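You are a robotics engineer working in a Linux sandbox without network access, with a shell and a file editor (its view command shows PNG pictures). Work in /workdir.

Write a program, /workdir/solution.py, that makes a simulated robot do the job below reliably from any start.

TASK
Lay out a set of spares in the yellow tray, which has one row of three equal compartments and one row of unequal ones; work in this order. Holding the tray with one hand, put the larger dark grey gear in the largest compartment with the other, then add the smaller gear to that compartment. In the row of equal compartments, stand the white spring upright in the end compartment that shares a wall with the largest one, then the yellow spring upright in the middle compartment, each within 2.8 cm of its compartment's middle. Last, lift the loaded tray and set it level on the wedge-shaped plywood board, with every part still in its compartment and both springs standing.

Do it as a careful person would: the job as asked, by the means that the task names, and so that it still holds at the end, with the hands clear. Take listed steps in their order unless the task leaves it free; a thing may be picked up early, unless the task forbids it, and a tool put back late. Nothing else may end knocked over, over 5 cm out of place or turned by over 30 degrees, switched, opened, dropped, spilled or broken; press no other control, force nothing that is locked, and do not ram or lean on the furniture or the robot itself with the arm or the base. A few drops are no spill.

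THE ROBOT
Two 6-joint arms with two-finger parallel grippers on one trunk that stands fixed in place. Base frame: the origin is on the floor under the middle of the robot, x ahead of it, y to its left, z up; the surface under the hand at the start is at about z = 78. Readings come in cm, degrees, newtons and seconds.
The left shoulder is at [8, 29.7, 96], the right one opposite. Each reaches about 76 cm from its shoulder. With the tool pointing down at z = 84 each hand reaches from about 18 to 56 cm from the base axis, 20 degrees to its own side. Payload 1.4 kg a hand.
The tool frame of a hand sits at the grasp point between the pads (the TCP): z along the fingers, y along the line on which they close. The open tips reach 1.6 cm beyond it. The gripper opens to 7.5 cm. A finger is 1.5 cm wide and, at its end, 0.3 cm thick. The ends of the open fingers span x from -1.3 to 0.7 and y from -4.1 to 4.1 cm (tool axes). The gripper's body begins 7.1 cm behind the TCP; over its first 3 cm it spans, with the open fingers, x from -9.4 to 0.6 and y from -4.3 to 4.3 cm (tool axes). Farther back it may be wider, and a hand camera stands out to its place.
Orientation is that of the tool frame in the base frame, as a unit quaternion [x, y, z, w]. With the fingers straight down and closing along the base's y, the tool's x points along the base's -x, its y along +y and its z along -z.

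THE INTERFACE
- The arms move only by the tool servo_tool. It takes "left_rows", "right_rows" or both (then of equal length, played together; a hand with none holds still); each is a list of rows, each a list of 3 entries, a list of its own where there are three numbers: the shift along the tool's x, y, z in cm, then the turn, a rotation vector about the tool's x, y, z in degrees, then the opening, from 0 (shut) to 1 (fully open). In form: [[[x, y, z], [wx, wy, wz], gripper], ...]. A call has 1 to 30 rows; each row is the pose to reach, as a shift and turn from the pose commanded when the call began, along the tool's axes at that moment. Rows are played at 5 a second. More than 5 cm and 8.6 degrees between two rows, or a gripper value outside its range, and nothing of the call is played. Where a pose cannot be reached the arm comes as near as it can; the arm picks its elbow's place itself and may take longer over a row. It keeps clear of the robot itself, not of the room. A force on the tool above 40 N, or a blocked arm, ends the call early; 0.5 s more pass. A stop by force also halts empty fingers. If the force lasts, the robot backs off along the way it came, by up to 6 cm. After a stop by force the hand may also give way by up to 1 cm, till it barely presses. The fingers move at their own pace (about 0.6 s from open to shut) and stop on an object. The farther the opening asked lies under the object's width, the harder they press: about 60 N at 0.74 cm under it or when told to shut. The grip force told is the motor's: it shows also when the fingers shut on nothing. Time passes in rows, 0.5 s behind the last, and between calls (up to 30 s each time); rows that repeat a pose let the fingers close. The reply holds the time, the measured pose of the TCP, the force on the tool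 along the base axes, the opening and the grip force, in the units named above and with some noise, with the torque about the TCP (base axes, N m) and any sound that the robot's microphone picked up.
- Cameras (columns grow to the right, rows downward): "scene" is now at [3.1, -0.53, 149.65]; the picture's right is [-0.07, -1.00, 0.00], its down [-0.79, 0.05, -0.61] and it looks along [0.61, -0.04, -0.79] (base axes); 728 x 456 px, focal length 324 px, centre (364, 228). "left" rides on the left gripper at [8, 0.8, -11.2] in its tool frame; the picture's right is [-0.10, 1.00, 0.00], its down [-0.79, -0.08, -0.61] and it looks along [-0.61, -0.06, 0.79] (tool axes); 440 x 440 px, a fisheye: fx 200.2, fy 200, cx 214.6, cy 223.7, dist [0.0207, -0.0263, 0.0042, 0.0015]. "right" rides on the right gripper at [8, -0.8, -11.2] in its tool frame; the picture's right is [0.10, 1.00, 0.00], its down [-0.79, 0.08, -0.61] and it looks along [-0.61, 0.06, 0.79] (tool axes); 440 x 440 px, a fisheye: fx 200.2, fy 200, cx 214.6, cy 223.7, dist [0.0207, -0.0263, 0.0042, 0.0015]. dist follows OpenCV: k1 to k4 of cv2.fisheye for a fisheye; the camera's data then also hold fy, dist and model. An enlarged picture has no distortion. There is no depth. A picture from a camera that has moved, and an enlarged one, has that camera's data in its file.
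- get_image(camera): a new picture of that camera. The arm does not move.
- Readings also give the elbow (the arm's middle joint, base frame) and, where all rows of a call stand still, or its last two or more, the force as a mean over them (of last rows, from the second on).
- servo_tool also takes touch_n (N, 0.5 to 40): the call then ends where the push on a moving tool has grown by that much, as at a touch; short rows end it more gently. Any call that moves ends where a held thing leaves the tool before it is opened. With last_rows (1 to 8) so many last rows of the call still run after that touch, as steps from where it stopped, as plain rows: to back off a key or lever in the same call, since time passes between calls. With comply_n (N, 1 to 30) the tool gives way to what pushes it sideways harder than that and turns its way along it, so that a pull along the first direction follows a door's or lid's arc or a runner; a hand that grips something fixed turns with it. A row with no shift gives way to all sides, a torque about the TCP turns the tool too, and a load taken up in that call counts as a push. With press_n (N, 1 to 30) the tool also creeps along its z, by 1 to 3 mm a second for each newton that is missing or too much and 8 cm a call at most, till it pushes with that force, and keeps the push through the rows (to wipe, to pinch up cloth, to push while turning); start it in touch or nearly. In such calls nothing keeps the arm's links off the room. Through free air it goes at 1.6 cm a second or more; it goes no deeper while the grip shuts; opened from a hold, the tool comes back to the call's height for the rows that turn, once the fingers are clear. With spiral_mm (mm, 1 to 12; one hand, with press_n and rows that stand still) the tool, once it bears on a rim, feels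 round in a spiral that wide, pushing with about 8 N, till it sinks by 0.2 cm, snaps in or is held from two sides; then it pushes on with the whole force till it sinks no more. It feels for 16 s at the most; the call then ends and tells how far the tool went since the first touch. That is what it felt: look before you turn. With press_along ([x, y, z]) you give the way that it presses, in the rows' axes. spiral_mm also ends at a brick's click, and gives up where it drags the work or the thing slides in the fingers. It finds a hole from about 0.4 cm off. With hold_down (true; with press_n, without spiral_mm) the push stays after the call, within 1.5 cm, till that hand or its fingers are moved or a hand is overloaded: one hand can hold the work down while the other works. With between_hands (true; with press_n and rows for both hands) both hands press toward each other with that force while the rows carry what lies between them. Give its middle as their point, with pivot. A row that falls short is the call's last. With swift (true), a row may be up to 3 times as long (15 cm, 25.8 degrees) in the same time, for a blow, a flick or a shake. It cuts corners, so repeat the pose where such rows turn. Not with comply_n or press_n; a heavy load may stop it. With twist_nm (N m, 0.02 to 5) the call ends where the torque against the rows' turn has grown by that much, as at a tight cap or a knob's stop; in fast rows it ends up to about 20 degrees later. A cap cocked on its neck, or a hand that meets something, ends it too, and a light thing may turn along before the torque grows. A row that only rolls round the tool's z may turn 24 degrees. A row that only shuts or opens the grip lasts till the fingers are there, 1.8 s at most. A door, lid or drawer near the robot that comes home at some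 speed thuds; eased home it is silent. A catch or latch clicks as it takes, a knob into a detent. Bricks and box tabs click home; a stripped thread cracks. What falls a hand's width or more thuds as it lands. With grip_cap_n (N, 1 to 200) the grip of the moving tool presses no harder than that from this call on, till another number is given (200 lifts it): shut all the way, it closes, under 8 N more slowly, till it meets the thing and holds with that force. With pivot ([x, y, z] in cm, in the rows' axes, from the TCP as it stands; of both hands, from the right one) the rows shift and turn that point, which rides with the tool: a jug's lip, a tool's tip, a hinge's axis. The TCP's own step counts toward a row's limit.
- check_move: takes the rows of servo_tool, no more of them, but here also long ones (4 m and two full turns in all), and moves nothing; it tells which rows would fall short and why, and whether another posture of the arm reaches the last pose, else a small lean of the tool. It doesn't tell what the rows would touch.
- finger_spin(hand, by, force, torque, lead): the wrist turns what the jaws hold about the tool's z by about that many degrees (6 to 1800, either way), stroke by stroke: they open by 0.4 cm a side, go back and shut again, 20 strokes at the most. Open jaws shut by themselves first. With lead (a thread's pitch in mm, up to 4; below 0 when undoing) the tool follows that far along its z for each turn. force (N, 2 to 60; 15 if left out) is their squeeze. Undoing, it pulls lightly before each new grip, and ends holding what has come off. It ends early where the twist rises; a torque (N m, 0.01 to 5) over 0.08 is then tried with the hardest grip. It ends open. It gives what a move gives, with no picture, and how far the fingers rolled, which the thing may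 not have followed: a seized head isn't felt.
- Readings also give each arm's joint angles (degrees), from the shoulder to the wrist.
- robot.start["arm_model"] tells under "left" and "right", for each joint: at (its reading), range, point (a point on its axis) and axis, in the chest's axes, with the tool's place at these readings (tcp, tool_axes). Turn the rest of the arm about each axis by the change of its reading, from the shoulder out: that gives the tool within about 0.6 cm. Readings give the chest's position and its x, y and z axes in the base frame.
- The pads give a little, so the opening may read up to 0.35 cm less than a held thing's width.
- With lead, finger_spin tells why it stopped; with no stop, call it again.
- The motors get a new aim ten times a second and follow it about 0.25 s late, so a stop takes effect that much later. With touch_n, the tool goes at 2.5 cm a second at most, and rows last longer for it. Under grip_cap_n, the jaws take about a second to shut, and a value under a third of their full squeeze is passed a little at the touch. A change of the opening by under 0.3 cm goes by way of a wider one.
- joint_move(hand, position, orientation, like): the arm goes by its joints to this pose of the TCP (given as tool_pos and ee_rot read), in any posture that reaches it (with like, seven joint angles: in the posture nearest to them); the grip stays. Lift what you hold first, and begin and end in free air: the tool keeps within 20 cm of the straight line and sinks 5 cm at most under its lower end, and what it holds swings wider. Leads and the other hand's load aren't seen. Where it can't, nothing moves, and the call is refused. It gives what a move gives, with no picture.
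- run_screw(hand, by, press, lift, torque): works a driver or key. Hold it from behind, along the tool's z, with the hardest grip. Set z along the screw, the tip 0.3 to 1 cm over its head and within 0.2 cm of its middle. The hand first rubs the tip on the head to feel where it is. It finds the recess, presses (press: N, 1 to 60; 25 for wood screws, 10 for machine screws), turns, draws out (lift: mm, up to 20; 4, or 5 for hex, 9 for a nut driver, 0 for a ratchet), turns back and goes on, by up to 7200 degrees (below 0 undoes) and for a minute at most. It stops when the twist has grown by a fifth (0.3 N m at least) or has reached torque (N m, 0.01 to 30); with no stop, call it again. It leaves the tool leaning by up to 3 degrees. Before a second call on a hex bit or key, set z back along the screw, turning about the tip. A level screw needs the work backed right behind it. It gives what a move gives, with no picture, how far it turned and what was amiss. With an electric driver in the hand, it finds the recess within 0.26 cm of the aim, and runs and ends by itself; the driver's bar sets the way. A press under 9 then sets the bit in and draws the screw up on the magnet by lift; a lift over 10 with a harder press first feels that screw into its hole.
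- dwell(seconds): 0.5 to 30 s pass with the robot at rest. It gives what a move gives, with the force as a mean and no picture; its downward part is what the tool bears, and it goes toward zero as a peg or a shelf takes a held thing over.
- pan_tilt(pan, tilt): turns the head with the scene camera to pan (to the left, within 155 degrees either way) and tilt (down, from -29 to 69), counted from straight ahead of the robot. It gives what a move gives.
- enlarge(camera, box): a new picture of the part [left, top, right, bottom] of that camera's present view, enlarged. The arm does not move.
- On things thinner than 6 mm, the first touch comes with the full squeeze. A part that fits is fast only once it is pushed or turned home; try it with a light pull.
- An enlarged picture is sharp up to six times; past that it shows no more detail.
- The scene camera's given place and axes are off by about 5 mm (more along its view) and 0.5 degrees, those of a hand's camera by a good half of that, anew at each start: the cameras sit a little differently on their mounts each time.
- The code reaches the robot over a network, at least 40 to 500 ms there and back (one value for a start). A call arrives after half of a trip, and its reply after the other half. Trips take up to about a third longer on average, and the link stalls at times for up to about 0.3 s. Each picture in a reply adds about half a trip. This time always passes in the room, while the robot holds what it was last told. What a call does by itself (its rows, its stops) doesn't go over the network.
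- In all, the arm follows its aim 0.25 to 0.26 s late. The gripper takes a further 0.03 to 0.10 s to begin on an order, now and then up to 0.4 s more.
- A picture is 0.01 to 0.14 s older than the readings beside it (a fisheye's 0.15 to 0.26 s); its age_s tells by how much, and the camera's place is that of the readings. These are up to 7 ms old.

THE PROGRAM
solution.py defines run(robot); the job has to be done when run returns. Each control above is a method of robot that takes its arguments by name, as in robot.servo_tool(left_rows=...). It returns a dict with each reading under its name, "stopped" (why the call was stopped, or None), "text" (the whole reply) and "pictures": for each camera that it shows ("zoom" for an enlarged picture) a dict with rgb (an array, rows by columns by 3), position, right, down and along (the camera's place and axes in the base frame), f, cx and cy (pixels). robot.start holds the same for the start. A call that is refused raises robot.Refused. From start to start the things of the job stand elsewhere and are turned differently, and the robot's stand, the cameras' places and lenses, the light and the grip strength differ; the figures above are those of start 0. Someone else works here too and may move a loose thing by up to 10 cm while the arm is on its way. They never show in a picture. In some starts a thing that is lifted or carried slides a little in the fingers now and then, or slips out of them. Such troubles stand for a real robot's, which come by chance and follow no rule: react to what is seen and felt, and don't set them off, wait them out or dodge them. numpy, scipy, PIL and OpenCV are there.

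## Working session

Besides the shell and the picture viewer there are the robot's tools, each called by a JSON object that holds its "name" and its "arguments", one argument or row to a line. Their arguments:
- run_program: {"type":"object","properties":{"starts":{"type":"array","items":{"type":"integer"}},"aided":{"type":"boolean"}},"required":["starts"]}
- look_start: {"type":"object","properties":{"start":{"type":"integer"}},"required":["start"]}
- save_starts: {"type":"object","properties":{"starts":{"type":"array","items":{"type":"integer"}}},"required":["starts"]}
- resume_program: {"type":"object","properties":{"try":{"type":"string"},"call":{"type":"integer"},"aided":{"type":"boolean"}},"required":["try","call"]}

Start 0 reads:
time_s: 0.0
left_tool_pos: [30.54, 25.11, 100.21]
left_ee_rot: [0.001, 1.0, 0.003, 0.001]
left_ft_force: [-0.4, 0.8, 0.0]
left_wrist_torque: [-0.01, -0.03, 0.04]
left_gripper_width: 7.49
left_finger_force: 0.1
left_joint angles: [9.8, 4.8, 0.0, 94.5, 80.6, 90.4, 9.7]
left_elbow: [10.21, 29.3, 122.29]
right_tool_pos: [39.87, -29.89, 88.49]
right_ee_rot: [-0.005, 1.0, -0.001, 0.004]
right_ft_force: [0.7, 0.2, -0.5]
right_wrist_torque: [0.03, -0.01, 0.02]
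right_gripper_width: 7.49
right_finger_force: 0.1
right_joint angles: [0.2, 26.7, 0.0, 93.2, 59.6, 90.1, -0.3]
right_elbow: [19.91, -29.91, 119.59]
chest position: [0.01, -0.02, 96.01]
chest axes: [[1.0, 0.0, 0.0], [0.0, 1.0, 0.0], [0.0, 0.0, 1.0]]
head pan, tilt: [-4.0, 52.1]
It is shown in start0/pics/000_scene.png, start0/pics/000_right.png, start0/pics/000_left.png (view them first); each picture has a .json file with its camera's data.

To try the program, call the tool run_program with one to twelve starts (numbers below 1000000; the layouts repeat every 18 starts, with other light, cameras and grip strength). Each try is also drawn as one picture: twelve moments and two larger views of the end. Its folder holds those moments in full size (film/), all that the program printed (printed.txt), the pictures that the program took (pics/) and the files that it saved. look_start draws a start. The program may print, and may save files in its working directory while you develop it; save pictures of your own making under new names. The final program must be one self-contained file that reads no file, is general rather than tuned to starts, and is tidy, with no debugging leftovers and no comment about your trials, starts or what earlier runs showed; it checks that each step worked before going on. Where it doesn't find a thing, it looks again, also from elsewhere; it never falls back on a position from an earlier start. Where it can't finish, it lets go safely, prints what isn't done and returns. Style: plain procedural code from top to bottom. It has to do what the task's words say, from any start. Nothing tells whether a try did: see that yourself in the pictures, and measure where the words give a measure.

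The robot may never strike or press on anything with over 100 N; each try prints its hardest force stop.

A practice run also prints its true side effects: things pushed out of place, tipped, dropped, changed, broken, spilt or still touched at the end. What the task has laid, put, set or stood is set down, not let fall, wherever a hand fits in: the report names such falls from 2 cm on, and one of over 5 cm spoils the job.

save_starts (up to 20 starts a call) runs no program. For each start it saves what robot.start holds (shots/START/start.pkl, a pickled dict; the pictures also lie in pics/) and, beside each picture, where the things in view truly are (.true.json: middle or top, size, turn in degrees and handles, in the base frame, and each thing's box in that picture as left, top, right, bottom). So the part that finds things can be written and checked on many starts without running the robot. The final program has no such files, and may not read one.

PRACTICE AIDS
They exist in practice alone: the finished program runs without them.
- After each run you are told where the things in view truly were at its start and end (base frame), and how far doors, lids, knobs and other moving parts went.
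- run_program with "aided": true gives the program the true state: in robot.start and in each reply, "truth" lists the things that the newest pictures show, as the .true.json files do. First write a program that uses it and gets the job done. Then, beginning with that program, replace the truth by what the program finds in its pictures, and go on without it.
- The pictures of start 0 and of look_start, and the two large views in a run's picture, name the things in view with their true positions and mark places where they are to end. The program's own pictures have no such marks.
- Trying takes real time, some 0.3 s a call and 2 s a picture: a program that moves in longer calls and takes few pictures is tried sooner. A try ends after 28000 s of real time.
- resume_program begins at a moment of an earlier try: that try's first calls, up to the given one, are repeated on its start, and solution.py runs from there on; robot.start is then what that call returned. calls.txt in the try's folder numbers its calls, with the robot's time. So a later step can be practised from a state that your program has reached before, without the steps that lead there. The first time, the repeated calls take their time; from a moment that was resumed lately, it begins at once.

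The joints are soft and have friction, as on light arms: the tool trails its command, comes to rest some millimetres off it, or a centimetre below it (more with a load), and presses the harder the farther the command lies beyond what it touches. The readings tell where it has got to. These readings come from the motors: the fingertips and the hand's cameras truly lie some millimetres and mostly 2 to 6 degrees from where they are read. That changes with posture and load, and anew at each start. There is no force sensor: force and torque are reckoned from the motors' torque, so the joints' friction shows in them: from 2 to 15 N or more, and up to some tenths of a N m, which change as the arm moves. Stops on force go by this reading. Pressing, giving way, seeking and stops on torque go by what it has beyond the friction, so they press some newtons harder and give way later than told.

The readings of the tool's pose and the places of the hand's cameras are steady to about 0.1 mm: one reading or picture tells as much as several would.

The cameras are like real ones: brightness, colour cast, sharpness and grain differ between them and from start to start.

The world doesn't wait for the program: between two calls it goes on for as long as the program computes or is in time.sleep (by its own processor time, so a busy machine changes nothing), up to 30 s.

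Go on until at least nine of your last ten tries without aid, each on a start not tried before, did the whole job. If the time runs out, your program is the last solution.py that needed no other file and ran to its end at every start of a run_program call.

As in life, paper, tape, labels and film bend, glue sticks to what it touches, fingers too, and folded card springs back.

```bash
cd /workdir; ls -laR . | head -50; for f in start0/pics/*.json; do echo $f; cat $f; echo; done; nproc; free -g; python3 -c "import cv2, scipy, numpy; print(cv2.__version__, scipy.__version__, numpy.__version__)"; python3 --version
```

```text
.:
total 16
drwxr-xr-x  4 agent agent 4096 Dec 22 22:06 .
drwxr-xr-x 22 root  root  4096 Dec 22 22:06 ..
drwxr-xr-x  2 agent agent 4096 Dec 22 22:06 pics
drwxr-xr-x  3 agent agent 4096 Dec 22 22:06 start0

./pics:
total 8
drwxr-xr-x 2 agent agent 4096 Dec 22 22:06 .
drwxr-xr-x 4 agent agent 4096 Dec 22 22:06 ..

./start0:
total 12
drwxr-xr-x 3 agent agent 4096 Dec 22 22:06 .
drwxr-xr-x 4 agent agent 4096 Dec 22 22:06 ..
drwxr-xr-x 2 agent agent 4096 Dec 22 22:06 pics

./start0/pics:
total 1052
drwxr-xr-x 2 agent agent   4096 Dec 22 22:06 .
drwxr-xr-x 3 agent agent   4096 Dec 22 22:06 ..
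-rw-r--r-- 1 agent agent    273 Jan  1  1970 000_left.json
-rw-r--r-- 1 agent agent 247619 Jan  1  1970 000_left.png
-rw-r--r-- 1 agent agent    272 Jan  1  1970 000_right.json
-rw-r--r-- 1 agent agent 289701 Jan  1  1970 000_right.png
-rw-r--r-- 1 agent agent    193 Jan  1  1970 000_scene.json
-rw-r--r-- 1 agent agent 514159 Jan  1  1970 000_scene.png
start0/pics/000_left.json
{"position": [22.56, 25.82, 111.38], "right": [0.0991, 0.9951, 0.0063], "down": [0.7865, -0.0821, 0.6122], "along": [0.6096, -0.0558, -0.7908], "f": 200.2, "cx": 214.6, "cy": 223.7, "fy": 200.0, "dist": [0.0207, -0.0263, 0.0042, 0.0015], "model": "fisheye", "age_s": 0.235}
start0/pics/000_right.json
{"position": [31.73, -30.74, 99.72], "right": [-0.1078, 0.9942, -0.0022], "down": [0.7817, 0.0861, 0.6177], "along": [0.6143, 0.065, -0.7864], "f": 200.2, "cx": 214.6, "cy": 223.7, "fy": 200.0, "dist": [0.0207, -0.0263, 0.0042, 0.0015], "model": "fisheye", "age_s": 0.229}
start0/pics/000_scene.json
{"position": [3.1, -0.53, 149.65], "right": [-0.0692, -0.9976, 0.0], "down": [-0.7871, 0.0546, -0.6144], "along": [0.613, -0.0425, -0.789], "f": 323.7, "cx": 364.0, "cy": 228.0, "age_s": 0.023}
2
               total        used        free      shared  buff/cache   available
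Mem:               3           0           3           0           0           3
Swap:              0           0           0
4.12.0 1.16.1 2.3.5
Python 3.13.15
```

View /workdir/start0/pics/000_scene.png

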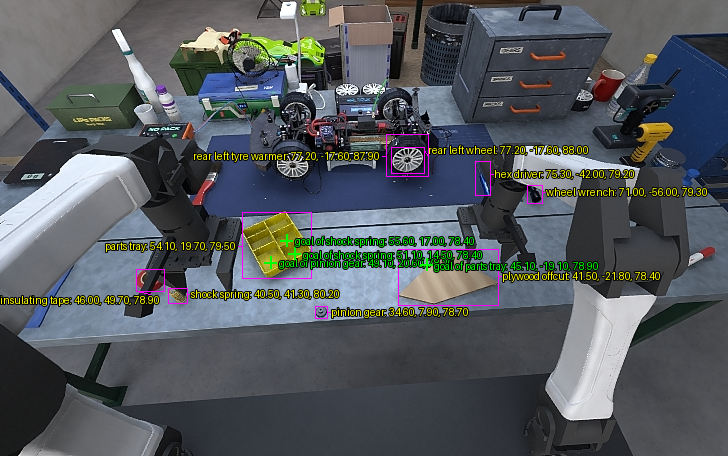

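View /workdir/start0/pics/000_right.png

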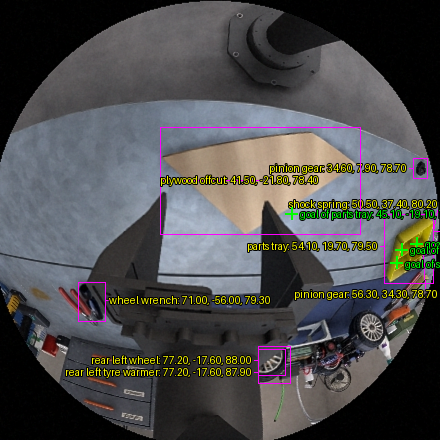

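View /workdir/start0/pics/000_left.png

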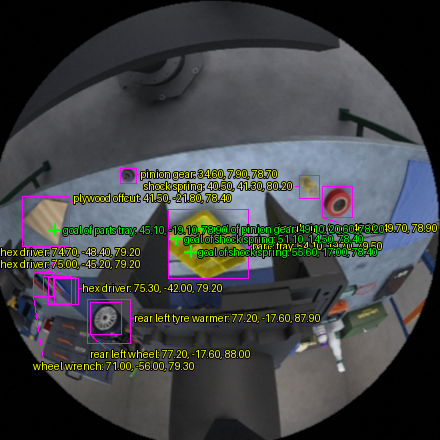

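{"name": "save_starts", "arguments": {
  "starts": [0,1,2,3,4,5,6,7,8,9,10,11,12,13,14,15,16,17]
}}

```text
shots/0: start.pkl, pics/000_scene.true.json, pics/000_right.true.json, pics/000_left.true.json
shots/1: start.pkl, pics/000_scene.true.json, pics/000_right.true.json, pics/000_left.true.json
shots/2: start.pkl, pics/000_scene.true.json, pics/000_right.true.json, pics/000_left.true.json
shots/3: start.pkl, pics/000_scene.true.json, pics/000_right.true.json, pics/000_left.true.json
shots/4: start.pkl, pics/000_scene.true.json, pics/000_right.true.json, pics/000_left.true.json
shots/5: start.pkl, pics/000_scene.true.json, pics/000_right.true.json, pics/000_left.true.json
shots/6: start.pkl, pics/000_scene.true.json, pics/000_right.true.json, pics/000_left.true.json
shots/7: start.pkl, pics/000_scene.true.json, pics/000_right.true.json, pics/000_left.true.json
shots/8: start.pkl, pics/000_scene.true.json, pics/000_right.true.json, pics/000_left.true.json
shots/9: start.pkl, pics/000_scene.true.json, pics/000_right.true.json, pics/000_left.true.json
shots/10: start.pkl, pics/000_scene.true.json, pics/000_right.true.json, pics/000_left.true.json
shots/11: start.pkl, pics/000_scene.true.json, pics/000_right.true.json, pics/000_left.true.json
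shots/12: start.pkl, pics/000_scene.true.json, pics/000_right.true.json, pics/000_left.true.json
shots/13: start.pkl, pics/000_scene.true.json, pics/000_right.true.json, pics/000_left.true.json
shots/14: start.pkl, pics/000_scene.true.json, pics/000_right.true.json, pics/000_left.true.json
shots/15: start.pkl, pics/000_scene.true.json, pics/000_right.true.json, pics/000_left.true.json
shots/16: start.pkl, pics/000_scene.true.json, pics/000_right.true.json, pics/000_left.true.json
shots/17: start.pkl, pics/000_scene.true.json, pics/000_right.true.json, pics/000_left.true.json
```

{"name": "look_start", "arguments": {
  "start": 1
}}

```text
time_s: 0.0
left_tool_pos: [26.63, 6.39, 100.24]
left_ee_rot: [0.002, 1.0, 0.0, 0.004]
left_ft_force: [-0.9, 0.5, 0.2]
left_wrist_torque: [0.02, -0.03, -0.03]
left_gripper_width: 7.51
left_finger_force: 0.0
left_joint angles: [43.5, 15.9, 0.0, 81.2, 82.6, 90.4, 43.3]
left_elbow: [12.69, 23.6, 121.42]
right_tool_pos: [22.53, -49.93, 100.12]
right_ee_rot: [0.0, 1.0, -0.005, -0.001]
right_ft_force: [0.7, 0.2, 0.2]
right_wrist_torque: [0.02, 0.0, 0.0]
right_gripper_width: 7.51
right_finger_force: 0.0
right_joint angles: [-43.3, 3.5, 0.0, 96.2, 79.9, 90.5, -43.3]
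right_elbow: [8.59, -32.51, 122.4]
chest position: [0.01, 0.02, 96.0]
chest axes: [[1.0, -0.0002, 0.0], [0.0002, 1.0, 0.0], [0.0, 0.0, 1.0]]
head pan, tilt: [-6.0, 57.3]
pictures: runs/002_start1/pics/000_scene.png, runs/002_start1/pics/000_right.png, runs/002_start1/pics/000_left.png
```

```bash
cd /workdir; ls -R shots/0; cat shots/0/pics/000_scene.true.json; python3 -c "
import pickle
s=pickle.load(open('shots/0/start.pkl','rb'))
for k,v in s.items():
    if k=='pictures':
        for c,p in v.items(): print(c,{a:(b if a!='rgb' else b.shape) for a,b in p.items()})
    else: print(k,repr(v))
"
```

```text
shots/0:
pics
start.pkl

shots/0/pics:
000_left.json
000_left.png
000_left.true.json
000_right.json
000_right.png
000_right.true.json
000_scene.json
000_scene.png
000_scene.true.json
{"time_s": 0.0, "things": [{"name": "pinion gear", "centre": [34.6, 7.9, 78.7], "size": [2.7, 2.6, 1.5], "yaw": 13.0, "tilt": 0, "foot_top_z": [78.0, 79.5], "box": [315, 306, 327, 318]}, {"name": "parts tray", "centre": [54.1, 19.7, 79.5], "size": [16.0, 12.8, 3.1], "yaw": -151.0, "tilt": 0, "foot_top_z": [78.0, 81.1], "box": [242, 212, 311, 278]}, {"name": "parts tray large compartment", "top": [49.1, 20.6, 78.2], "size": [7.2, 5.4], "yaw": -151.0}, {"name": "pinion gear", "centre": [56.3, 34.3, 78.7], "size": [1.9, 1.9, 1.5], "yaw": -122.0, "tilt": 0, "foot_top_z": [78.0, 79.5]}, {"name": "shock spring", "centre": [50.5, 37.4, 80.2], "size": [2.4, 2.0, 4.5], "yaw": 88.0, "tilt": 0, "foot_top_z": [78.0, 82.5]}, {"name": "parts tray", "top": [54.1, 19.7, 78.4], "size": [15.0, 11.8], "yaw": -151.0}, {"name": "shock spring", "centre": [40.5, 41.3, 80.2], "size": [2.4, 2.0, 4.5], "yaw": -156.0, "tilt": 0, "foot_top_z": [78.0, 82.5], "box": [168, 288, 187, 303]}, {"name": "plywood offcut",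 "centre": [41.5, -21.8, 78.4], "size": [13.6, 24.2, 0.8], "yaw": 19.0, "tilt": 0, "foot_top_z": [78.0, 78.8], "box": [398, 249, 498, 305]}, {"name": "hex driver", "centre": [75.3, -42.0, 79.2], "size": [17.8, 1.8, 1.8], "yaw": -2.0, "tilt": 0, "foot_top_z": [78.3, 80.1], "box": [475, 161, 490, 195]}, {"name": "insulating tape", "centre": [46.0, 49.7, 78.9], "size": [6.2, 6.2, 1.9], "yaw": -90.0, "tilt": 0, "foot_top_z": [78.0, 79.9], "box": [136, 269, 164, 291]}, {"name": "hex driver", "centre": [75.0, -45.2, 79.2], "size": [17.8, 1.8, 1.8], "yaw": 1.0, "tilt": 0, "foot_top_z": [78.3, 80.1]}, {"name": "hex driver", "centre": [74.7, -48.4, 79.2], "size": [17.8, 1.8, 1.8], "yaw": 4.0, "tilt": 0, "foot_top_z": [78.3, 80.1]}, {"name": "rear left wheel", "centre": [77.2, -17.6, 88.0], "size": [10.2, 9.9, 4.4], "yaw": -90.0, "tilt": 90, "foot_top_z": [83.0, 93.0], "box": [391, 147, 424, 173]}, {"name": "rear left tyre warmer", "centre": [77.2, -17.6, 87.9], "size": [11.8, 12.0, 4.9], "yaw": -90.0, "tilt": 90, "foot_top_z": [81.8, 93.9], "box": [386, 134, 428, 176]}, {"name": "wheel wrench", "centre": [71.0, -56.0, 79.3], "size": [12.6, 2.6, 2.6], "yaw": -6.0, "tilt": 0, "foot_top_z": [78.0, 80.6], "box": [527, 185, 542, 203]}]}stopped None
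text 'time_s: 0.0\nleft_tool_pos: [30.54, 25.11, 100.21]\nleft_ee_rot: [0.001, 1.0, 0.003, 0.001]\nleft_ft_force: [-0.4, 0.8, 0.0]\nleft_wrist_torque: [-0.01, -0.03, 0.04]\nleft_gripper_width: 7.49\nleft_finger_force: 0.1\nleft_joint angles: [9.8, 4.8, 0.0, 94.5, 80.6, 90.4, 9.7]\nleft_elbow: [10.21, 29.3, 122.29]\nright_tool_pos: [39.87, -29.89, 88.49]\nright_ee_rot: [-0.005, 1.0, -0.001, 0.004]\nright_ft_force: [0.7, 0.2, -0.5]\nright_wrist_torque: [0.03, -0.01, 0.02]\nright_gripper_width: 7.49\nright_finger_force: 0.1\nright_joint angles: [0.2, 26.7, 0.0, 93.2, 59.6, 90.1, -0.3]\nright_elbow: [19.91, -29.91, 119.59]\nchest position: [0.01, -0.02, 96.01]\nchest axes: [[1.0, 0.0, 0.0], [0.0, 1.0, 0.0], [0.0, 0.0, 1.0]]\nhead pan, tilt: [-4.0, 52.1]'
time_s 0.0
left_tool_pos [30.54, 25.11, 100.21]
left_ee_rot [0.001, 1.0, 0.003, 0.001]
left_ft_force [-0.4, 0.8, 0.0]
left_wrist_torque [-0.01, -0.03, 0.04]
left_gripper_width 7.49
left_finger_force 0.1
left_joint angles [9.8, 4.8, 0.0, 94.5, 80.6, 90.4, 9.7]
left_elbow [10.21, 29.3, 122.29]
right_tool_pos [39.87, -29.89, 88.49]
right_ee_rot [-0.005, 1.0, -0.001, 0.004]
right_ft_force [0.7, 0.2, -0.5]
right_wrist_torque [0.03, -0.01, 0.02]
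right_gripper_width 7.49
right_finger_force 0.1
right_joint angles [0.2, 26.7, 0.0, 93.2, 59.6, 90.1, -0.3]
right_elbow [19.91, -29.91, 119.59]
chest position [0.01, -0.02, 96.01]
chest axes [[1.0, 0.0, 0.0], [0.0, 1.0, 0.0], [0.0, 0.0, 1.0]]
head pan, tilt [-4.0, 52.1]
scene {'position': array([  3.1 ,  -0.53, 149.65]), 'right': array([-0.0692, -0.9976,  0.    ]), 'down': array([-0.7871,  0.0546, -0.6144]), 'along': array([ 0.613 , -0.0425, -0.789 ]), 'f': 323.7, 'cx': 364.0, 'cy': 228.0, 'age_s': 0.023, 'rgb': (456, 728, 3)}
right {'position': array([ 31.73, -30.74,  99.72]), 'right': array([-0.1078,  0.9942, -0.0022]), 'down': array([0.7817, 0.0861, 0.6177]), 'along': array([ 0.6143,  0.065 , -0.7864]), 'f': 200.2, 'cx': 214.6, 'cy': 223.7, 'fy': 200.0, 'dist': array([ 0.0207, -0.0263,  0.0042,  0.0015]), 'model': 'fisheye', 'age_s': 0.229, 'rgb': (440, 440, 3)}
left {'position': array([ 22.56,  25.82, 111.38]), 'right': array([0.0991, 0.9951, 0.0063]), 'down': array([ 0.7865, -0.0821,  0.6122]), 'along': array([ 0.6096, -0.0558, -0.7908]), 'f': 200.2, 'cx': 214.6, 'cy': 223.7, 'fy': 200.0, 'dist': array([ 0.0207, -0.0263,  0.0042,  0.0015]), 'model': 'fisheye', 'age_s': 0.235, 'rgb': (440, 440, 3)}
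arm_model {'left': {'at': [9.81, 4.81, 0.0, 94.54, 80.65, 90.38, 9.73], 'range': [[-148.0, 173.0], [-88.0, 118.0], [0.0, 0.0], [2.0, 175.0], [-88.0, 88.0], [2.0, 178.0], [-118.0, 118.0]], 'point': [[6.0, 30.0, -4.09], [7.97, 29.66, 0.0], [7.97, 29.66, 0.0], [10.15, 29.28, 26.31], [34.93, 24.99, 28.25], [38.83, 24.32, 20.85], [34.94, 25.02, 17.32]], 'axis': [[0.0, 0.0, -1.0], [0.1705, 0.9854, 0.0], [0.0, 0.0, 0.0], [0.1705, 0.9854, 0.0], [0.1705, 0.9854, 0.0], [0.9854, -0.1705, 0.0], [-0.0011, -0.0065, 1.0]], 'slides': [False, False, False, False, False, False, False], 'tcp': [30.55, 25.11, 4.21], 'tool_axes': [[-1.0, 0.0015, -0.0011], [0.0015, 1.0, 0.0065], [0.0011, 0.0065, -1.0]]}, 'right': {'at': [0.25, 26.69, 0.0, 93.22, 59.63, 90.07, -0.35], 'range': [[-148.0, 173.0], [-88.0, 118.0], [0.0, 0.0], [2.0, 175.0], [-88.0, 88.0], [2.0, 178.0], [-118.0, 118.0]], 'point': [[6.0, -30.0, -4.09], [8.0, -29.99, 0.0], [8.0, -29.99, 0.0], [19.86, -29.94, 23.59], [44.09, -29.83, 16.57], [48.1, -29.82, 9.2], [44.17, -29.84, 5.64]], 'axis': [[0.0, 0.0, 1.0], [-0.0043, 1.0, 0.0], [0.0, 0.0, 0.0], [-0.0043, 1.0, 0.0], [-0.0043, 1.0, 0.0], [-1.0, -0.0043, -0.0079], [0.0079, -0.0012, -1.0]], 'slides': [False, False, False, False, False, False, False], 'tcp': [39.88, -29.9, -7.5], 'tool_axes': [[-0.9999, -0.0104, -0.0079], [-0.0104, 0.9999, -0.0013], [0.0079, -0.0012, -1.0]]}}
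```

View /workdir/runs/002_start1/pics/000_scene.png

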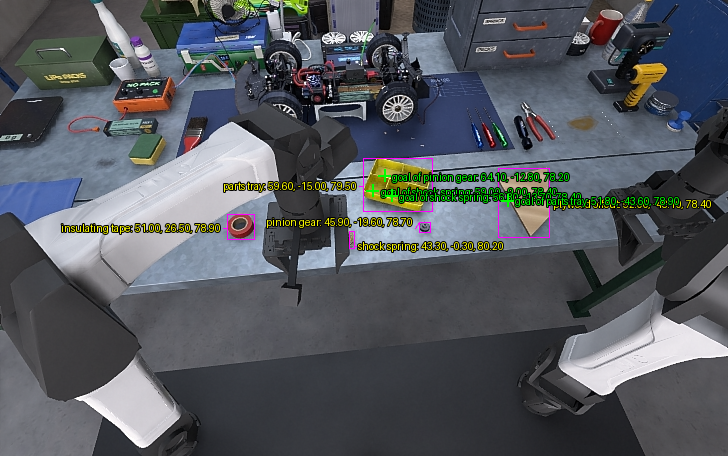

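```bash
cd /workdir; cat > tab.py <<'E'
import json,pickle,sys
for s in map(int,sys.argv[1:]):
    d={}
    for c in ['scene','left','right']:
        for t in json.load(open(f'shots/{s}/pics/000_{c}.true.json'))['things']:
            k=(t['name'],tuple(t.get('centre',t.get('top'))))
            d[k]=t
    st=pickle.load(open(f'shots/{s}/start.pkl','rb'))
    print('==',s,st['left_tool_pos'],st['right_tool_pos'],st['head pan, tilt'],st['chest position'])
    for k,t in sorted(d.items()):
        if any(w in k[0] for w in ['hex','wheel','tyre']):continue
        print('   ',k,t['size'],t['yaw'],t.get('tilt'),t.get('foot_top_z'))
E
python3 tab.py $(seq 0 17)
```

```text
== 0 [30.54, 25.11, 100.21] [39.87, -29.89, 88.49] [-4.0, 52.1] [0.01, -0.02, 96.01]
    ('insulating tape', (46.0, 49.7, 78.9)) [6.2, 6.2, 1.9] -90.0 0 [78.0, 79.9]
    ('parts tray', (54.1, 19.7, 78.4)) [15.0, 11.8] -151.0 None None
    ('parts tray', (54.1, 19.7, 79.5)) [16.0, 12.8, 3.1] -151.0 0 [78.0, 81.1]
    ('parts tray large compartment', (49.1, 20.6, 78.2)) [7.2, 5.4] -151.0 None None
    ('pinion gear', (34.6, 7.9, 78.7)) [2.7, 2.6, 1.5] 13.0 0 [78.0, 79.5]
    ('pinion gear', (56.3, 34.3, 78.7)) [1.9, 1.9, 1.5] -122.0 0 [78.0, 79.5]
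    ('plywood offcut', (41.5, -21.8, 78.4)) [13.6, 24.2, 0.8] 19.0 0 [78.0, 78.8]
    ('shock spring', (40.5, 41.3, 80.2)) [2.4, 2.0, 4.5] -156.0 0 [78.0, 82.5]
    ('shock spring', (50.5, 37.4, 80.2)) [2.4, 2.0, 4.5] 88.0 0 [78.0, 82.5]
== 1 [26.63, 6.39, 100.24] [22.53, -49.93, 100.12] [-6.0, 57.3] [0.01, 0.02, 96.0]
    ('insulating tape', (51.0, 26.5, 78.9)) [6.2, 6.2, 1.9] -90.0 0 [78.0, 79.9]
    ('parts tray', (59.6, -15.0, 78.4)) [15.0, 11.8] 65.0 None None
    ('parts tray', (59.6, -15.0, 79.5)) [16.0, 12.8, 3.1] 65.0 0 [78.0, 81.1]
    ('parts tray large compartment', (64.1, -12.8, 78.2)) [7.2, 5.4] 65.0 None None
    ('pinion gear', (45.9, -19.6, 78.7)) [2.7, 2.6, 1.5] -100.0 0 [78.0, 79.5]
    ('pinion gear', (49.3, 12.0, 78.7)) [1.9, 1.9, 1.5] -85.0 0 [78.0, 79.5]
    ('plywood offcut', (52.0, -48.1, 78.4)) [13.6, 24.2, 0.8] 74.0 0 [78.0, 78.8]
    ('shock spring', (43.3, -0.3, 80.2)) [2.4, 2.0, 4.5] 172.0 0 [78.0, 82.5]
    ('shock spring', (49.6, 3.0, 80.2)) [2.4, 2.0, 4.5] 51.0 0 [78.0, 82.5]
== 2 [26.45, 7.31, 100.32] [23.64, -49.04, 100.08] [-8.5, 62.4] [0.0, 0.01, 96.01]
    ('insulating tape', (51.0, 21.9, 78.9)) [6.2, 6.2, 1.9] -90.0 0 [78.0, 79.9]
    ('parts tray', (48.9, -10.6, 78.4)) [15.0, 11.8] -9.0 None None
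    ('parts tray', (48.9, -10.6, 79.5)) [16.0, 12.8, 3.1] -9.0 0 [78.0, 81.1]
    ('parts tray large compartment', (52.3, -14.4, 78.2)) [7.2, 5.4] -9.0 None None
    ('pinion gear', (58.9, -23.9, 78.7)) [2.7, 2.6, 1.5] 107.0 0 [78.0, 79.5]
    ('pinion gear', (64.4, 7.8, 78.7)) [1.9, 1.9, 1.5] -131.0 0 [78.0, 79.5]
    ('plywood offcut', (56.6, -43.1, 78.4)) [13.6, 24.2, 0.8] 3.0 0 [78.0, 78.8]
    ('shock spring', (43.3, 6.8, 80.2)) [2.4, 2.0, 4.5] -152.0 0 [78.0, 82.5]
    ('shock spring', (59.9, 16.1, 80.2)) [2.4, 2.0, 4.5] -77.0 0 [78.0, 82.5]
== 3 [26.79, 5.72, 100.26] [23.78, -49.58, 100.05] [-13.2, 58.2] [0.0, 0.0, 96.0]
    ('insulating tape', (51.0, 30.6, 78.9)) [6.2, 6.2, 1.9] -90.0 0 [78.0, 79.9]
    ('parts tray', (53.7, -9.1, 78.4)) [15.0, 11.8] -117.0 None None
    ('parts tray', (53.7, -9.1, 79.5)) [16.0, 12.8, 3.1] -117.0 0 [78.0, 81.1]
    ('parts tray large compartment', (49.1, -11.1, 78.2)) [7.2, 5.4] -117.0 None None
    ('pinion gear', (49.8, -26.7, 78.7)) [2.7, 2.6, 1.5] -73.0 0 [78.0, 79.5]
    ('pinion gear', (59.8, 11.5, 78.7)) [1.9, 1.9, 1.5] 72.0 0 [78.0, 79.5]
    ('plywood offcut', (55.9, -45.8, 78.4)) [13.6, 24.2, 0.8] 155.0 0 [78.0, 78.8]
    ('shock spring', (52.8, 13.3, 80.2)) [2.4, 2.0, 4.5] 124.0 0 [78.0, 82.5]
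    ('shock spring', (56.8, 20.8, 80.2)) [2.4, 2.0, 4.5] 149.0 0 [78.0, 82.5]
== 4 [29.32, 26.24, 100.22] [30.02, -39.59, 99.99] [6.6, 48.3] [-0.0, 0.01, 96.01]
    ('insulating tape', (51.0, 46.3, 78.9)) [6.2, 6.2, 1.9] -90.0 0 [78.0, 79.9]
    ('parts tray', (45.8, 14.6, 78.4)) [15.0, 11.8] 52.0 None None
    ('parts tray', (45.8, 14.6, 79.5)) [16.0, 12.8, 3.1] 52.0 0 [78.0, 81.1]
    ('parts tray large compartment', (50.7, 15.7, 78.2)) [7.2, 5.4] 52.0 None None
    ('pinion gear', (39.4, -0.5, 78.7)) [2.7, 2.6, 1.5] -77.0 0 [78.0, 79.5]
    ('pinion gear', (44.9, 38.0, 78.7)) [1.9, 1.9, 1.5] 27.0 0 [78.0, 79.5]
    ('plywood offcut', (49.0, -24.1, 78.4)) [13.6, 24.2, 0.8] 152.0 0 [78.0, 78.8]
    ('shock spring', (57.4, 32.4, 80.2)) [2.4, 2.0, 4.5] -112.0 0 [78.0, 82.5]
    ('shock spring', (60.8, 19.8, 80.2)) [2.4, 2.0, 4.5] -148.0 0 [78.0, 82.5]
== 5 [25.57, 9.33, 100.24] [26.97, -45.45, 100.17] [-0.1, 45.6] [0.0, 0.01, 95.99]
    ('parts tray', (53.8, -2.5, 78.4)) [15.0, 11.8] 22.0 None None
    ('parts tray', (53.8, -2.5, 79.5)) [16.0, 12.8, 3.1] 22.0 0 [78.0, 81.1]
    ('parts tray large compartment', (58.6, -4.1, 78.2)) [7.2, 5.4] 22.0 None None
    ('pinion gear', (51.0, -15.0, 78.7)) [2.7, 2.6, 1.5] -90.0 0 [78.0, 79.5]
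    ('pinion gear', (62.4, 36.0, 78.7)) [1.9, 1.9, 1.5] 128.0 0 [78.0, 79.5]
    ('plywood offcut', (58.0, -34.5, 78.4)) [13.6, 24.2, 0.8] 158.0 0 [78.0, 78.8]
    ('shock spring', (46.8, 27.0, 80.2)) [2.4, 2.0, 4.5] 51.0 0 [78.0, 82.5]
    ('shock spring', (54.9, 13.2, 80.2)) [2.4, 2.0, 4.5] -54.0 0 [78.0, 82.5]
== 6 [31.44, 44.72, 100.22] [39.76, -30.33, 88.42] [6.2, 55.5] [0.01, -0.02, 95.99]
    ('insulating tape', (46.0, 57.9, 78.9)) [6.2, 6.2, 1.9] -90.0 0 [78.0, 79.9]
    ('parts tray', (45.3, 26.1, 78.4)) [15.0, 11.8] 28.0 None None
    ('parts tray', (45.3, 26.1, 79.5)) [16.0, 12.8, 3.1] 28.0 0 [78.0, 81.1]
    ('parts tray large compartment', (50.3, 25.1, 78.2)) [7.2, 5.4] 28.0 None None
    ('pinion gear', (37.8, 6.1, 78.7)) [2.7, 2.6, 1.5] -97.0 0 [78.0, 79.5]
    ('pinion gear', (38.2, 53.6, 78.7)) [1.9, 1.9, 1.5] 40.0 0 [78.0, 79.5]
    ('plywood offcut', (50.3, -13.4, 78.4)) [13.6, 24.2, 0.8] -154.0 0 [78.0, 78.8]
    ('shock spring', (49.6, 44.3, 80.2)) [2.4, 2.0, 4.5] 171.0 0 [78.0, 82.5]
    ('shock spring', (55.6, 44.8, 80.2)) [2.4, 2.0, 4.5] 2.0 0 [78.0, 82.5]
== 7 [30.33, 14.0, 100.26] [27.36, -44.69, 99.91] [-9.1, 57.6] [0.01, -0.0, 96.01]
    ('insulating tape', (46.0, 42.3, 78.9)) [6.2, 6.2, 1.9] -90.0 0 [78.0, 79.9]
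    ('parts tray', (57.5, 0.9, 78.4)) [15.0, 11.8] -80.0 None None
    ('parts tray', (57.5, 0.9, 79.5)) [16.0, 12.8, 3.1] -80.0 0 [78.0, 81.1]
    ('parts tray large compartment', (55.0, -3.5, 78.2)) [7.2, 5.4] -80.0 None None
    ('pinion gear', (46.6, -2.3, 78.7)) [2.7, 2.6, 1.5] -65.0 0 [78.0, 79.5]
    ('pinion gear', (52.6, 23.3, 78.7)) [1.9, 1.9, 1.5] -171.0 0 [78.0, 79.5]
    ('plywood offcut', (42.7, -29.9, 78.4)) [13.6, 24.2, 0.8] -137.0 0 [78.0, 78.8]
    ('shock spring', (49.7, 18.1, 80.2)) [2.4, 2.0, 4.5] -29.0 0 [78.0, 82.5]
    ('shock spring', (52.5, 34.5, 80.2)) [2.4, 2.0, 4.5] 178.0 0 [78.0, 82.5]
== 8 [30.24, 25.53, 102.44] [29.92, -40.62, 99.93] [-6.3, 50.5] [-0.0, -0.02, 96.02]
    ('insulating tape', (46.0, 47.2, 78.9)) [6.2, 6.2, 1.9] -90.0 0 [78.0, 79.9]
    ('parts tray', (51.2, 10.2, 78.4)) [15.0, 11.8] -153.0 None None
    ('parts tray', (51.2, 10.2, 79.5)) [16.0, 12.8, 3.1] -153.0 0 [78.0, 81.1]
    ('parts tray large compartment', (46.3, 11.2, 78.2)) [7.2, 5.4] -153.0 None None
    ('pinion gear', (37.4, -0.7, 78.7)) [2.7, 2.6, 1.5] 151.0 0 [78.0, 79.5]
    ('pinion gear', (44.8, 27.1, 78.7)) [1.9, 1.9, 1.5] 115.0 0 [78.0, 79.5]
    ('plywood offcut', (43.3, -20.2, 78.4)) [13.6, 24.2, 0.8] -135.0 0 [78.0, 78.8]
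    ('shock spring', (39.4, 41.8, 80.2)) [2.4, 2.0, 4.5] -63.0 0 [78.0, 82.5]
    ('shock spring', (45.4, 31.5, 80.2)) [2.4, 2.0, 4.5] 16.0 0 [78.0, 82.5]
== 9 [29.51, 15.28, 100.29] [28.02, -43.77, 99.91] [-11.0, 52.2] [0.0, -0.01, 96.0]
    ('insulating tape', (56.0, 39.4, 78.9)) [6.2, 6.2, 1.9] -90.0 0 [78.0, 79.9]
    ('parts tray', (57.3, 7.1, 78.4)) [15.0, 11.8] 154.0 None None
    ('parts tray', (57.3, 7.1, 79.5)) [16.0, 12.8, 3.1] 154.0 0 [78.0, 81.1]
    ('parts tray large compartment', (55.2, 11.7, 78.2)) [7.2, 5.4] 154.0 None None
    ('pinion gear', (57.8, 22.7, 78.7)) [1.9, 1.9, 1.5] 109.0 0 [78.0, 79.5]
    ('pinion gear', (63.2, -12.6, 78.7)) [2.7, 2.6, 1.5] 128.0 0 [78.0, 79.5]
    ('plywood offcut', (55.5, -27.7, 78.4)) [13.6, 24.2, 0.8] 119.0 0 [78.0, 78.8]
    ('shock spring', (43.7, 10.6, 80.2)) [2.4, 2.0, 4.5] -140.0 0 [78.0, 82.5]
    ('shock spring', (53.8, 32.3, 80.2)) [2.4, 2.0, 4.5] 122.0 0 [78.0, 82.5]
== 10 [30.03, 25.42, 100.18] [27.04, -2.16, 100.27] [5.1, 57.9] [-0.01, 0.0, 96.0]
    ('insulating tape', (46.0, 57.8, 78.9)) [6.2, 6.2, 1.9] -90.0 0 [78.0, 79.9]
    ('parts tray', (49.5, 8.8, 78.4)) [15.0, 11.8] 70.0 None None
    ('parts tray', (49.5, 8.8, 79.5)) [16.0, 12.8, 3.1] 70.0 0 [78.0, 81.1]
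    ('parts tray large compartment', (53.9, 11.3, 78.2)) [7.2, 5.4] 70.0 None None
    ('pinion gear', (34.6, 0.8, 78.7)) [2.7, 2.6, 1.5] -52.0 0 [78.0, 79.5]
    ('pinion gear', (56.0, 52.2, 78.7)) [1.9, 1.9, 1.5] -161.0 0 [78.0, 79.5]
    ('plywood offcut', (50.4, -12.9, 78.4)) [13.6, 24.2, 0.8] -70.0 0 [78.0, 78.8]
    ('shock spring', (38.2, 33.5, 80.2)) [2.4, 2.0, 4.5] -30.0 0 [78.0, 82.5]
    ('shock spring', (44.3, 33.4, 80.2)) [2.4, 2.0, 4.5] 63.0 0 [78.0, 82.5]
== 11 [30.21, 14.24, 100.23] [27.99, -43.75, 100.05] [3.6, 56.4] [-0.01, 0.02, 95.99]
    ('insulating tape', (51.0, 42.4, 78.9)) [6.2, 6.2, 1.9] -90.0 0 [78.0, 79.9]
    ('parts tray', (59.0, 5.0, 78.4)) [15.0, 11.8] -46.0 None None
    ('parts tray', (59.0, 5.0, 79.5)) [16.0, 12.8, 3.1] -46.0 0 [78.0, 81.1]
    ('parts tray large compartment', (59.4, 0.0, 78.2)) [7.2, 5.4] -46.0 None None
    ('pinion gear', (39.7, -4.1, 78.7)) [2.7, 2.6, 1.5] -92.0 0 [78.0, 79.5]
    ('pinion gear', (57.9, 20.7, 78.7)) [1.9, 1.9, 1.5] -25.0 0 [78.0, 79.5]
    ('plywood offcut', (49.6, -28.1, 78.4)) [13.6, 24.2, 0.8] -119.0 0 [78.0, 78.8]
    ('shock spring', (53.1, 28.2, 80.2)) [2.4, 2.0, 4.5] -140.0 0 [78.0, 82.5]
    ('shock spring', (54.7, 32.4, 80.2)) [2.4, 2.0, 4.5] 20.0 0 [78.0, 82.5]
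== 12 [29.93, 14.62, 102.33] [26.03, -46.2, 102.74] [-2.6, 50.3] [0.0, 0.02, 96.02]
    ('insulating tape', (51.0, 32.2, 78.9)) [6.2, 6.2, 1.9] -90.0 0 [78.0, 79.9]
    ('parts tray', (59.4, -3.2, 78.4)) [15.0, 11.8] 23.0 None None
    ('parts tray', (59.4, -3.2, 79.5)) [16.0, 12.8, 3.1] 23.0 0 [78.0, 81.1]
    ('parts tray large compartment', (64.2, -4.7, 78.2)) [7.2, 5.4] 23.0 None None
    ('pinion gear', (44.5, -16.6, 78.7)) [2.7, 2.6, 1.5] -11.0 0 [78.0, 79.5]
    ('pinion gear', (50.7, 14.8, 78.7)) [1.9, 1.9, 1.5] -104.0 0 [78.0, 79.5]
    ('plywood offcut', (46.3, -35.8, 78.4)) [13.6, 24.2, 0.8] -178.0 0 [78.0, 78.8]
    ('shock spring', (40.9, 24.2, 80.2)) [2.4, 2.0, 4.5] -63.0 0 [78.0, 82.5]
    ('shock spring', (50.8, 19.2, 80.2)) [2.4, 2.0, 4.5] -149.0 0 [78.0, 82.5]
== 13 [30.76, 12.87, 100.31] [26.68, -45.46, 99.89] [-8.5, 59.5] [0.01, 0.0, 96.01]
    ('insulating tape', (52.1, 38.0, 78.9)) [6.2, 6.2, 1.9] -90.0 0 [78.0, 79.9]
    ('parts tray', (60.0, 4.8, 78.4)) [15.0, 11.8] 179.0 None None
    ('parts tray', (60.0, 4.8, 79.5)) [16.0, 12.8, 3.1] 179.0 0 [78.0, 81.1]
    ('parts tray large compartment', (56.1, 8.0, 78.2)) [7.2, 5.4] 179.0 None None
    ('pinion gear', (44.4, 14.9, 78.7)) [1.9, 1.9, 1.5] -57.0 0 [78.0, 79.5]
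    ('pinion gear', (60.4, -15.5, 78.7)) [2.7, 2.6, 1.5] 126.0 0 [78.0, 79.5]
    ('plywood offcut', (55.0, -31.9, 78.4)) [13.6, 24.2, 0.8] 3.0 0 [78.0, 78.8]
    ('shock spring', (48.9, 16.2, 80.2)) [2.4, 2.0, 4.5] 133.0 0 [78.0, 82.5]
    ('shock spring', (54.2, 15.1, 80.2)) [2.4, 2.0, 4.5] -55.0 0 [78.0, 82.5]
== 14 [32.54, 22.56, 100.22] [28.25, -43.25, 99.98] [4.9, 59.6] [0.0, -0.0, 96.01]
    ('insulating tape', (51.0, 42.6, 78.9)) [6.2, 6.2, 1.9] -90.0 0 [78.0, 79.9]
    ('parts tray', (52.1, 4.0, 78.4)) [15.0, 11.8] 18.0 None None
    ('parts tray', (52.1, 4.0, 79.5)) [16.0, 12.8, 3.1] 18.0 0 [78.0, 81.1]
    ('parts tray large compartment', (56.8, 2.2, 78.2)) [7.2, 5.4] 18.0 None None
    ('pinion gear', (46.0, -7.6, 78.7)) [2.7, 2.6, 1.5] -90.0 0 [78.0, 79.5]
    ('pinion gear', (54.2, 33.6, 78.7)) [1.9, 1.9, 1.5] -26.0 0 [78.0, 79.5]
    ('plywood offcut', (43.0, -33.2, 78.4)) [13.6, 24.2, 0.8] 1.0 0 [78.0, 78.8]
    ('shock spring', (45.9, 17.7, 80.2)) [2.4, 2.0, 4.5] -136.0 0 [78.0, 82.5]
    ('shock spring', (61.1, 32.5, 80.2)) [2.4, 2.0, 4.5] -100.0 0 [78.0, 82.5]
== 15 [25.64, 8.87, 100.26] [25.96, -46.75, 100.17] [0.7, 63.7] [0.0, -0.01, 96.0]
    ('insulating tape', (56.0, 32.3, 78.9)) [6.2, 6.2, 1.9] -90.0 0 [78.0, 79.9]
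    ('parts tray', (56.5, -3.1, 78.4)) [15.0, 11.8] -129.0 None None
    ('parts tray', (56.5, -3.1, 79.5)) [16.0, 12.8, 3.1] -129.0 0 [78.0, 81.1]
    ('parts tray large compartment', (51.6, -4.1, 78.2)) [7.2, 5.4] -129.0 None None
    ('pinion gear', (47.7, 18.2, 78.7)) [1.9, 1.9, 1.5] -117.0 0 [78.0, 79.5]
    ('pinion gear', (60.9, -17.6, 78.7)) [2.7, 2.6, 1.5] 7.0 0 [78.0, 79.5]
    ('plywood offcut', (57.9, -37.0, 78.4)) [13.6, 24.2, 0.8] -95.0 0 [78.0, 78.8]
    ('shock spring', (47.2, 23.3, 80.2)) [2.4, 2.0, 4.5] -99.0 0 [78.0, 82.5]
    ('shock spring', (62.5, 28.2, 80.2)) [2.4, 2.0, 4.5] -32.0 0 [78.0, 82.5]
== 16 [29.37, 15.7, 100.28] [30.67, -12.85, 100.21] [-22.0, 63.2] [-0.0, -0.01, 96.0]
    ('insulating tape', (46.0, 37.4, 78.9)) [6.2, 6.2, 1.9] -90.0 0 [78.0, 79.9]
    ('parts tray', (45.5, 2.4, 78.4)) [15.0, 11.8] 132.0 None None
    ('parts tray', (45.5, 2.4, 79.5)) [16.0, 12.8, 3.1] 132.0 0 [78.0, 81.1]
    ('parts tray large compartment', (45.3, 7.4, 78.2)) [7.2, 5.4] 132.0 None None
    ('pinion gear', (37.3, -19.0, 78.7)) [2.7, 2.6, 1.5] -57.0 0 [78.0, 79.5]
    ('pinion gear', (58.6, 27.6, 78.7)) [1.9, 1.9, 1.5] -7.0 0 [78.0, 79.5]
    ('plywood offcut', (52.9, -33.4, 78.4)) [13.6, 24.2, 0.8] -171.0 0 [78.0, 78.8]
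    ('shock spring', (45.5, 16.0, 80.2)) [2.4, 2.0, 4.5] -78.0 0 [78.0, 82.5]
    ('shock spring', (55.7, 20.3, 80.2)) [2.4, 2.0, 4.5] 141.0 0 [78.0, 82.5]
== 17 [32.28, 22.5, 100.19] [29.92, -39.6, 99.61] [3.0, 60.9] [0.0, 0.01, 96.0]
    ('insulating tape', (46.0, 45.1, 78.9)) [6.2, 6.2, 1.9] -90.0 0 [78.0, 79.9]
    ('parts tray', (43.0, 16.0, 78.4)) [15.0, 11.8] 5.0 None None
    ('parts tray', (43.0, 16.0, 79.5)) [16.0, 12.8, 3.1] 5.0 0 [78.0, 81.1]
    ('parts tray large compartment', (47.2, 13.1, 78.2)) [7.2, 5.4] 5.0 None None
    ('pinion gear', (55.4, -1.4, 78.7)) [2.7, 2.6, 1.5] -86.0 0 [78.0, 79.5]
    ('pinion gear', (59.3, 34.4, 78.7)) [1.9, 1.9, 1.5] -153.0 0 [78.0, 79.5]
    ('plywood offcut', (46.6, -26.3, 78.4)) [13.6, 24.2, 0.8] -7.0 0 [78.0, 78.8]
    ('shock spring', (53.4, 30.4, 80.2)) [2.4, 2.0, 4.5] 48.0 0 [78.0, 82.5]
    ('shock spring', (55.1, 35.2, 80.2)) [2.4, 2.0, 4.5] 31.0 0 [78.0, 82.5]
```

```bash
cd /workdir; mkdir -p v; python3 -c "
import pickle,numpy as np
from PIL import Image
ims=[pickle.load(open(f'shots/{s}/start.pkl','rb'))['pictures']['scene']['rgb'] for s in range(18)]
for k in range(3):
    a=ims[k*6:k*6+6]
    Image.fromarray(np.vstack([np.hstack(a[i*2:i*2+2]) for i in range(3)])).save(f'v/m{k}.png')
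"
```

```text
(no output)
```

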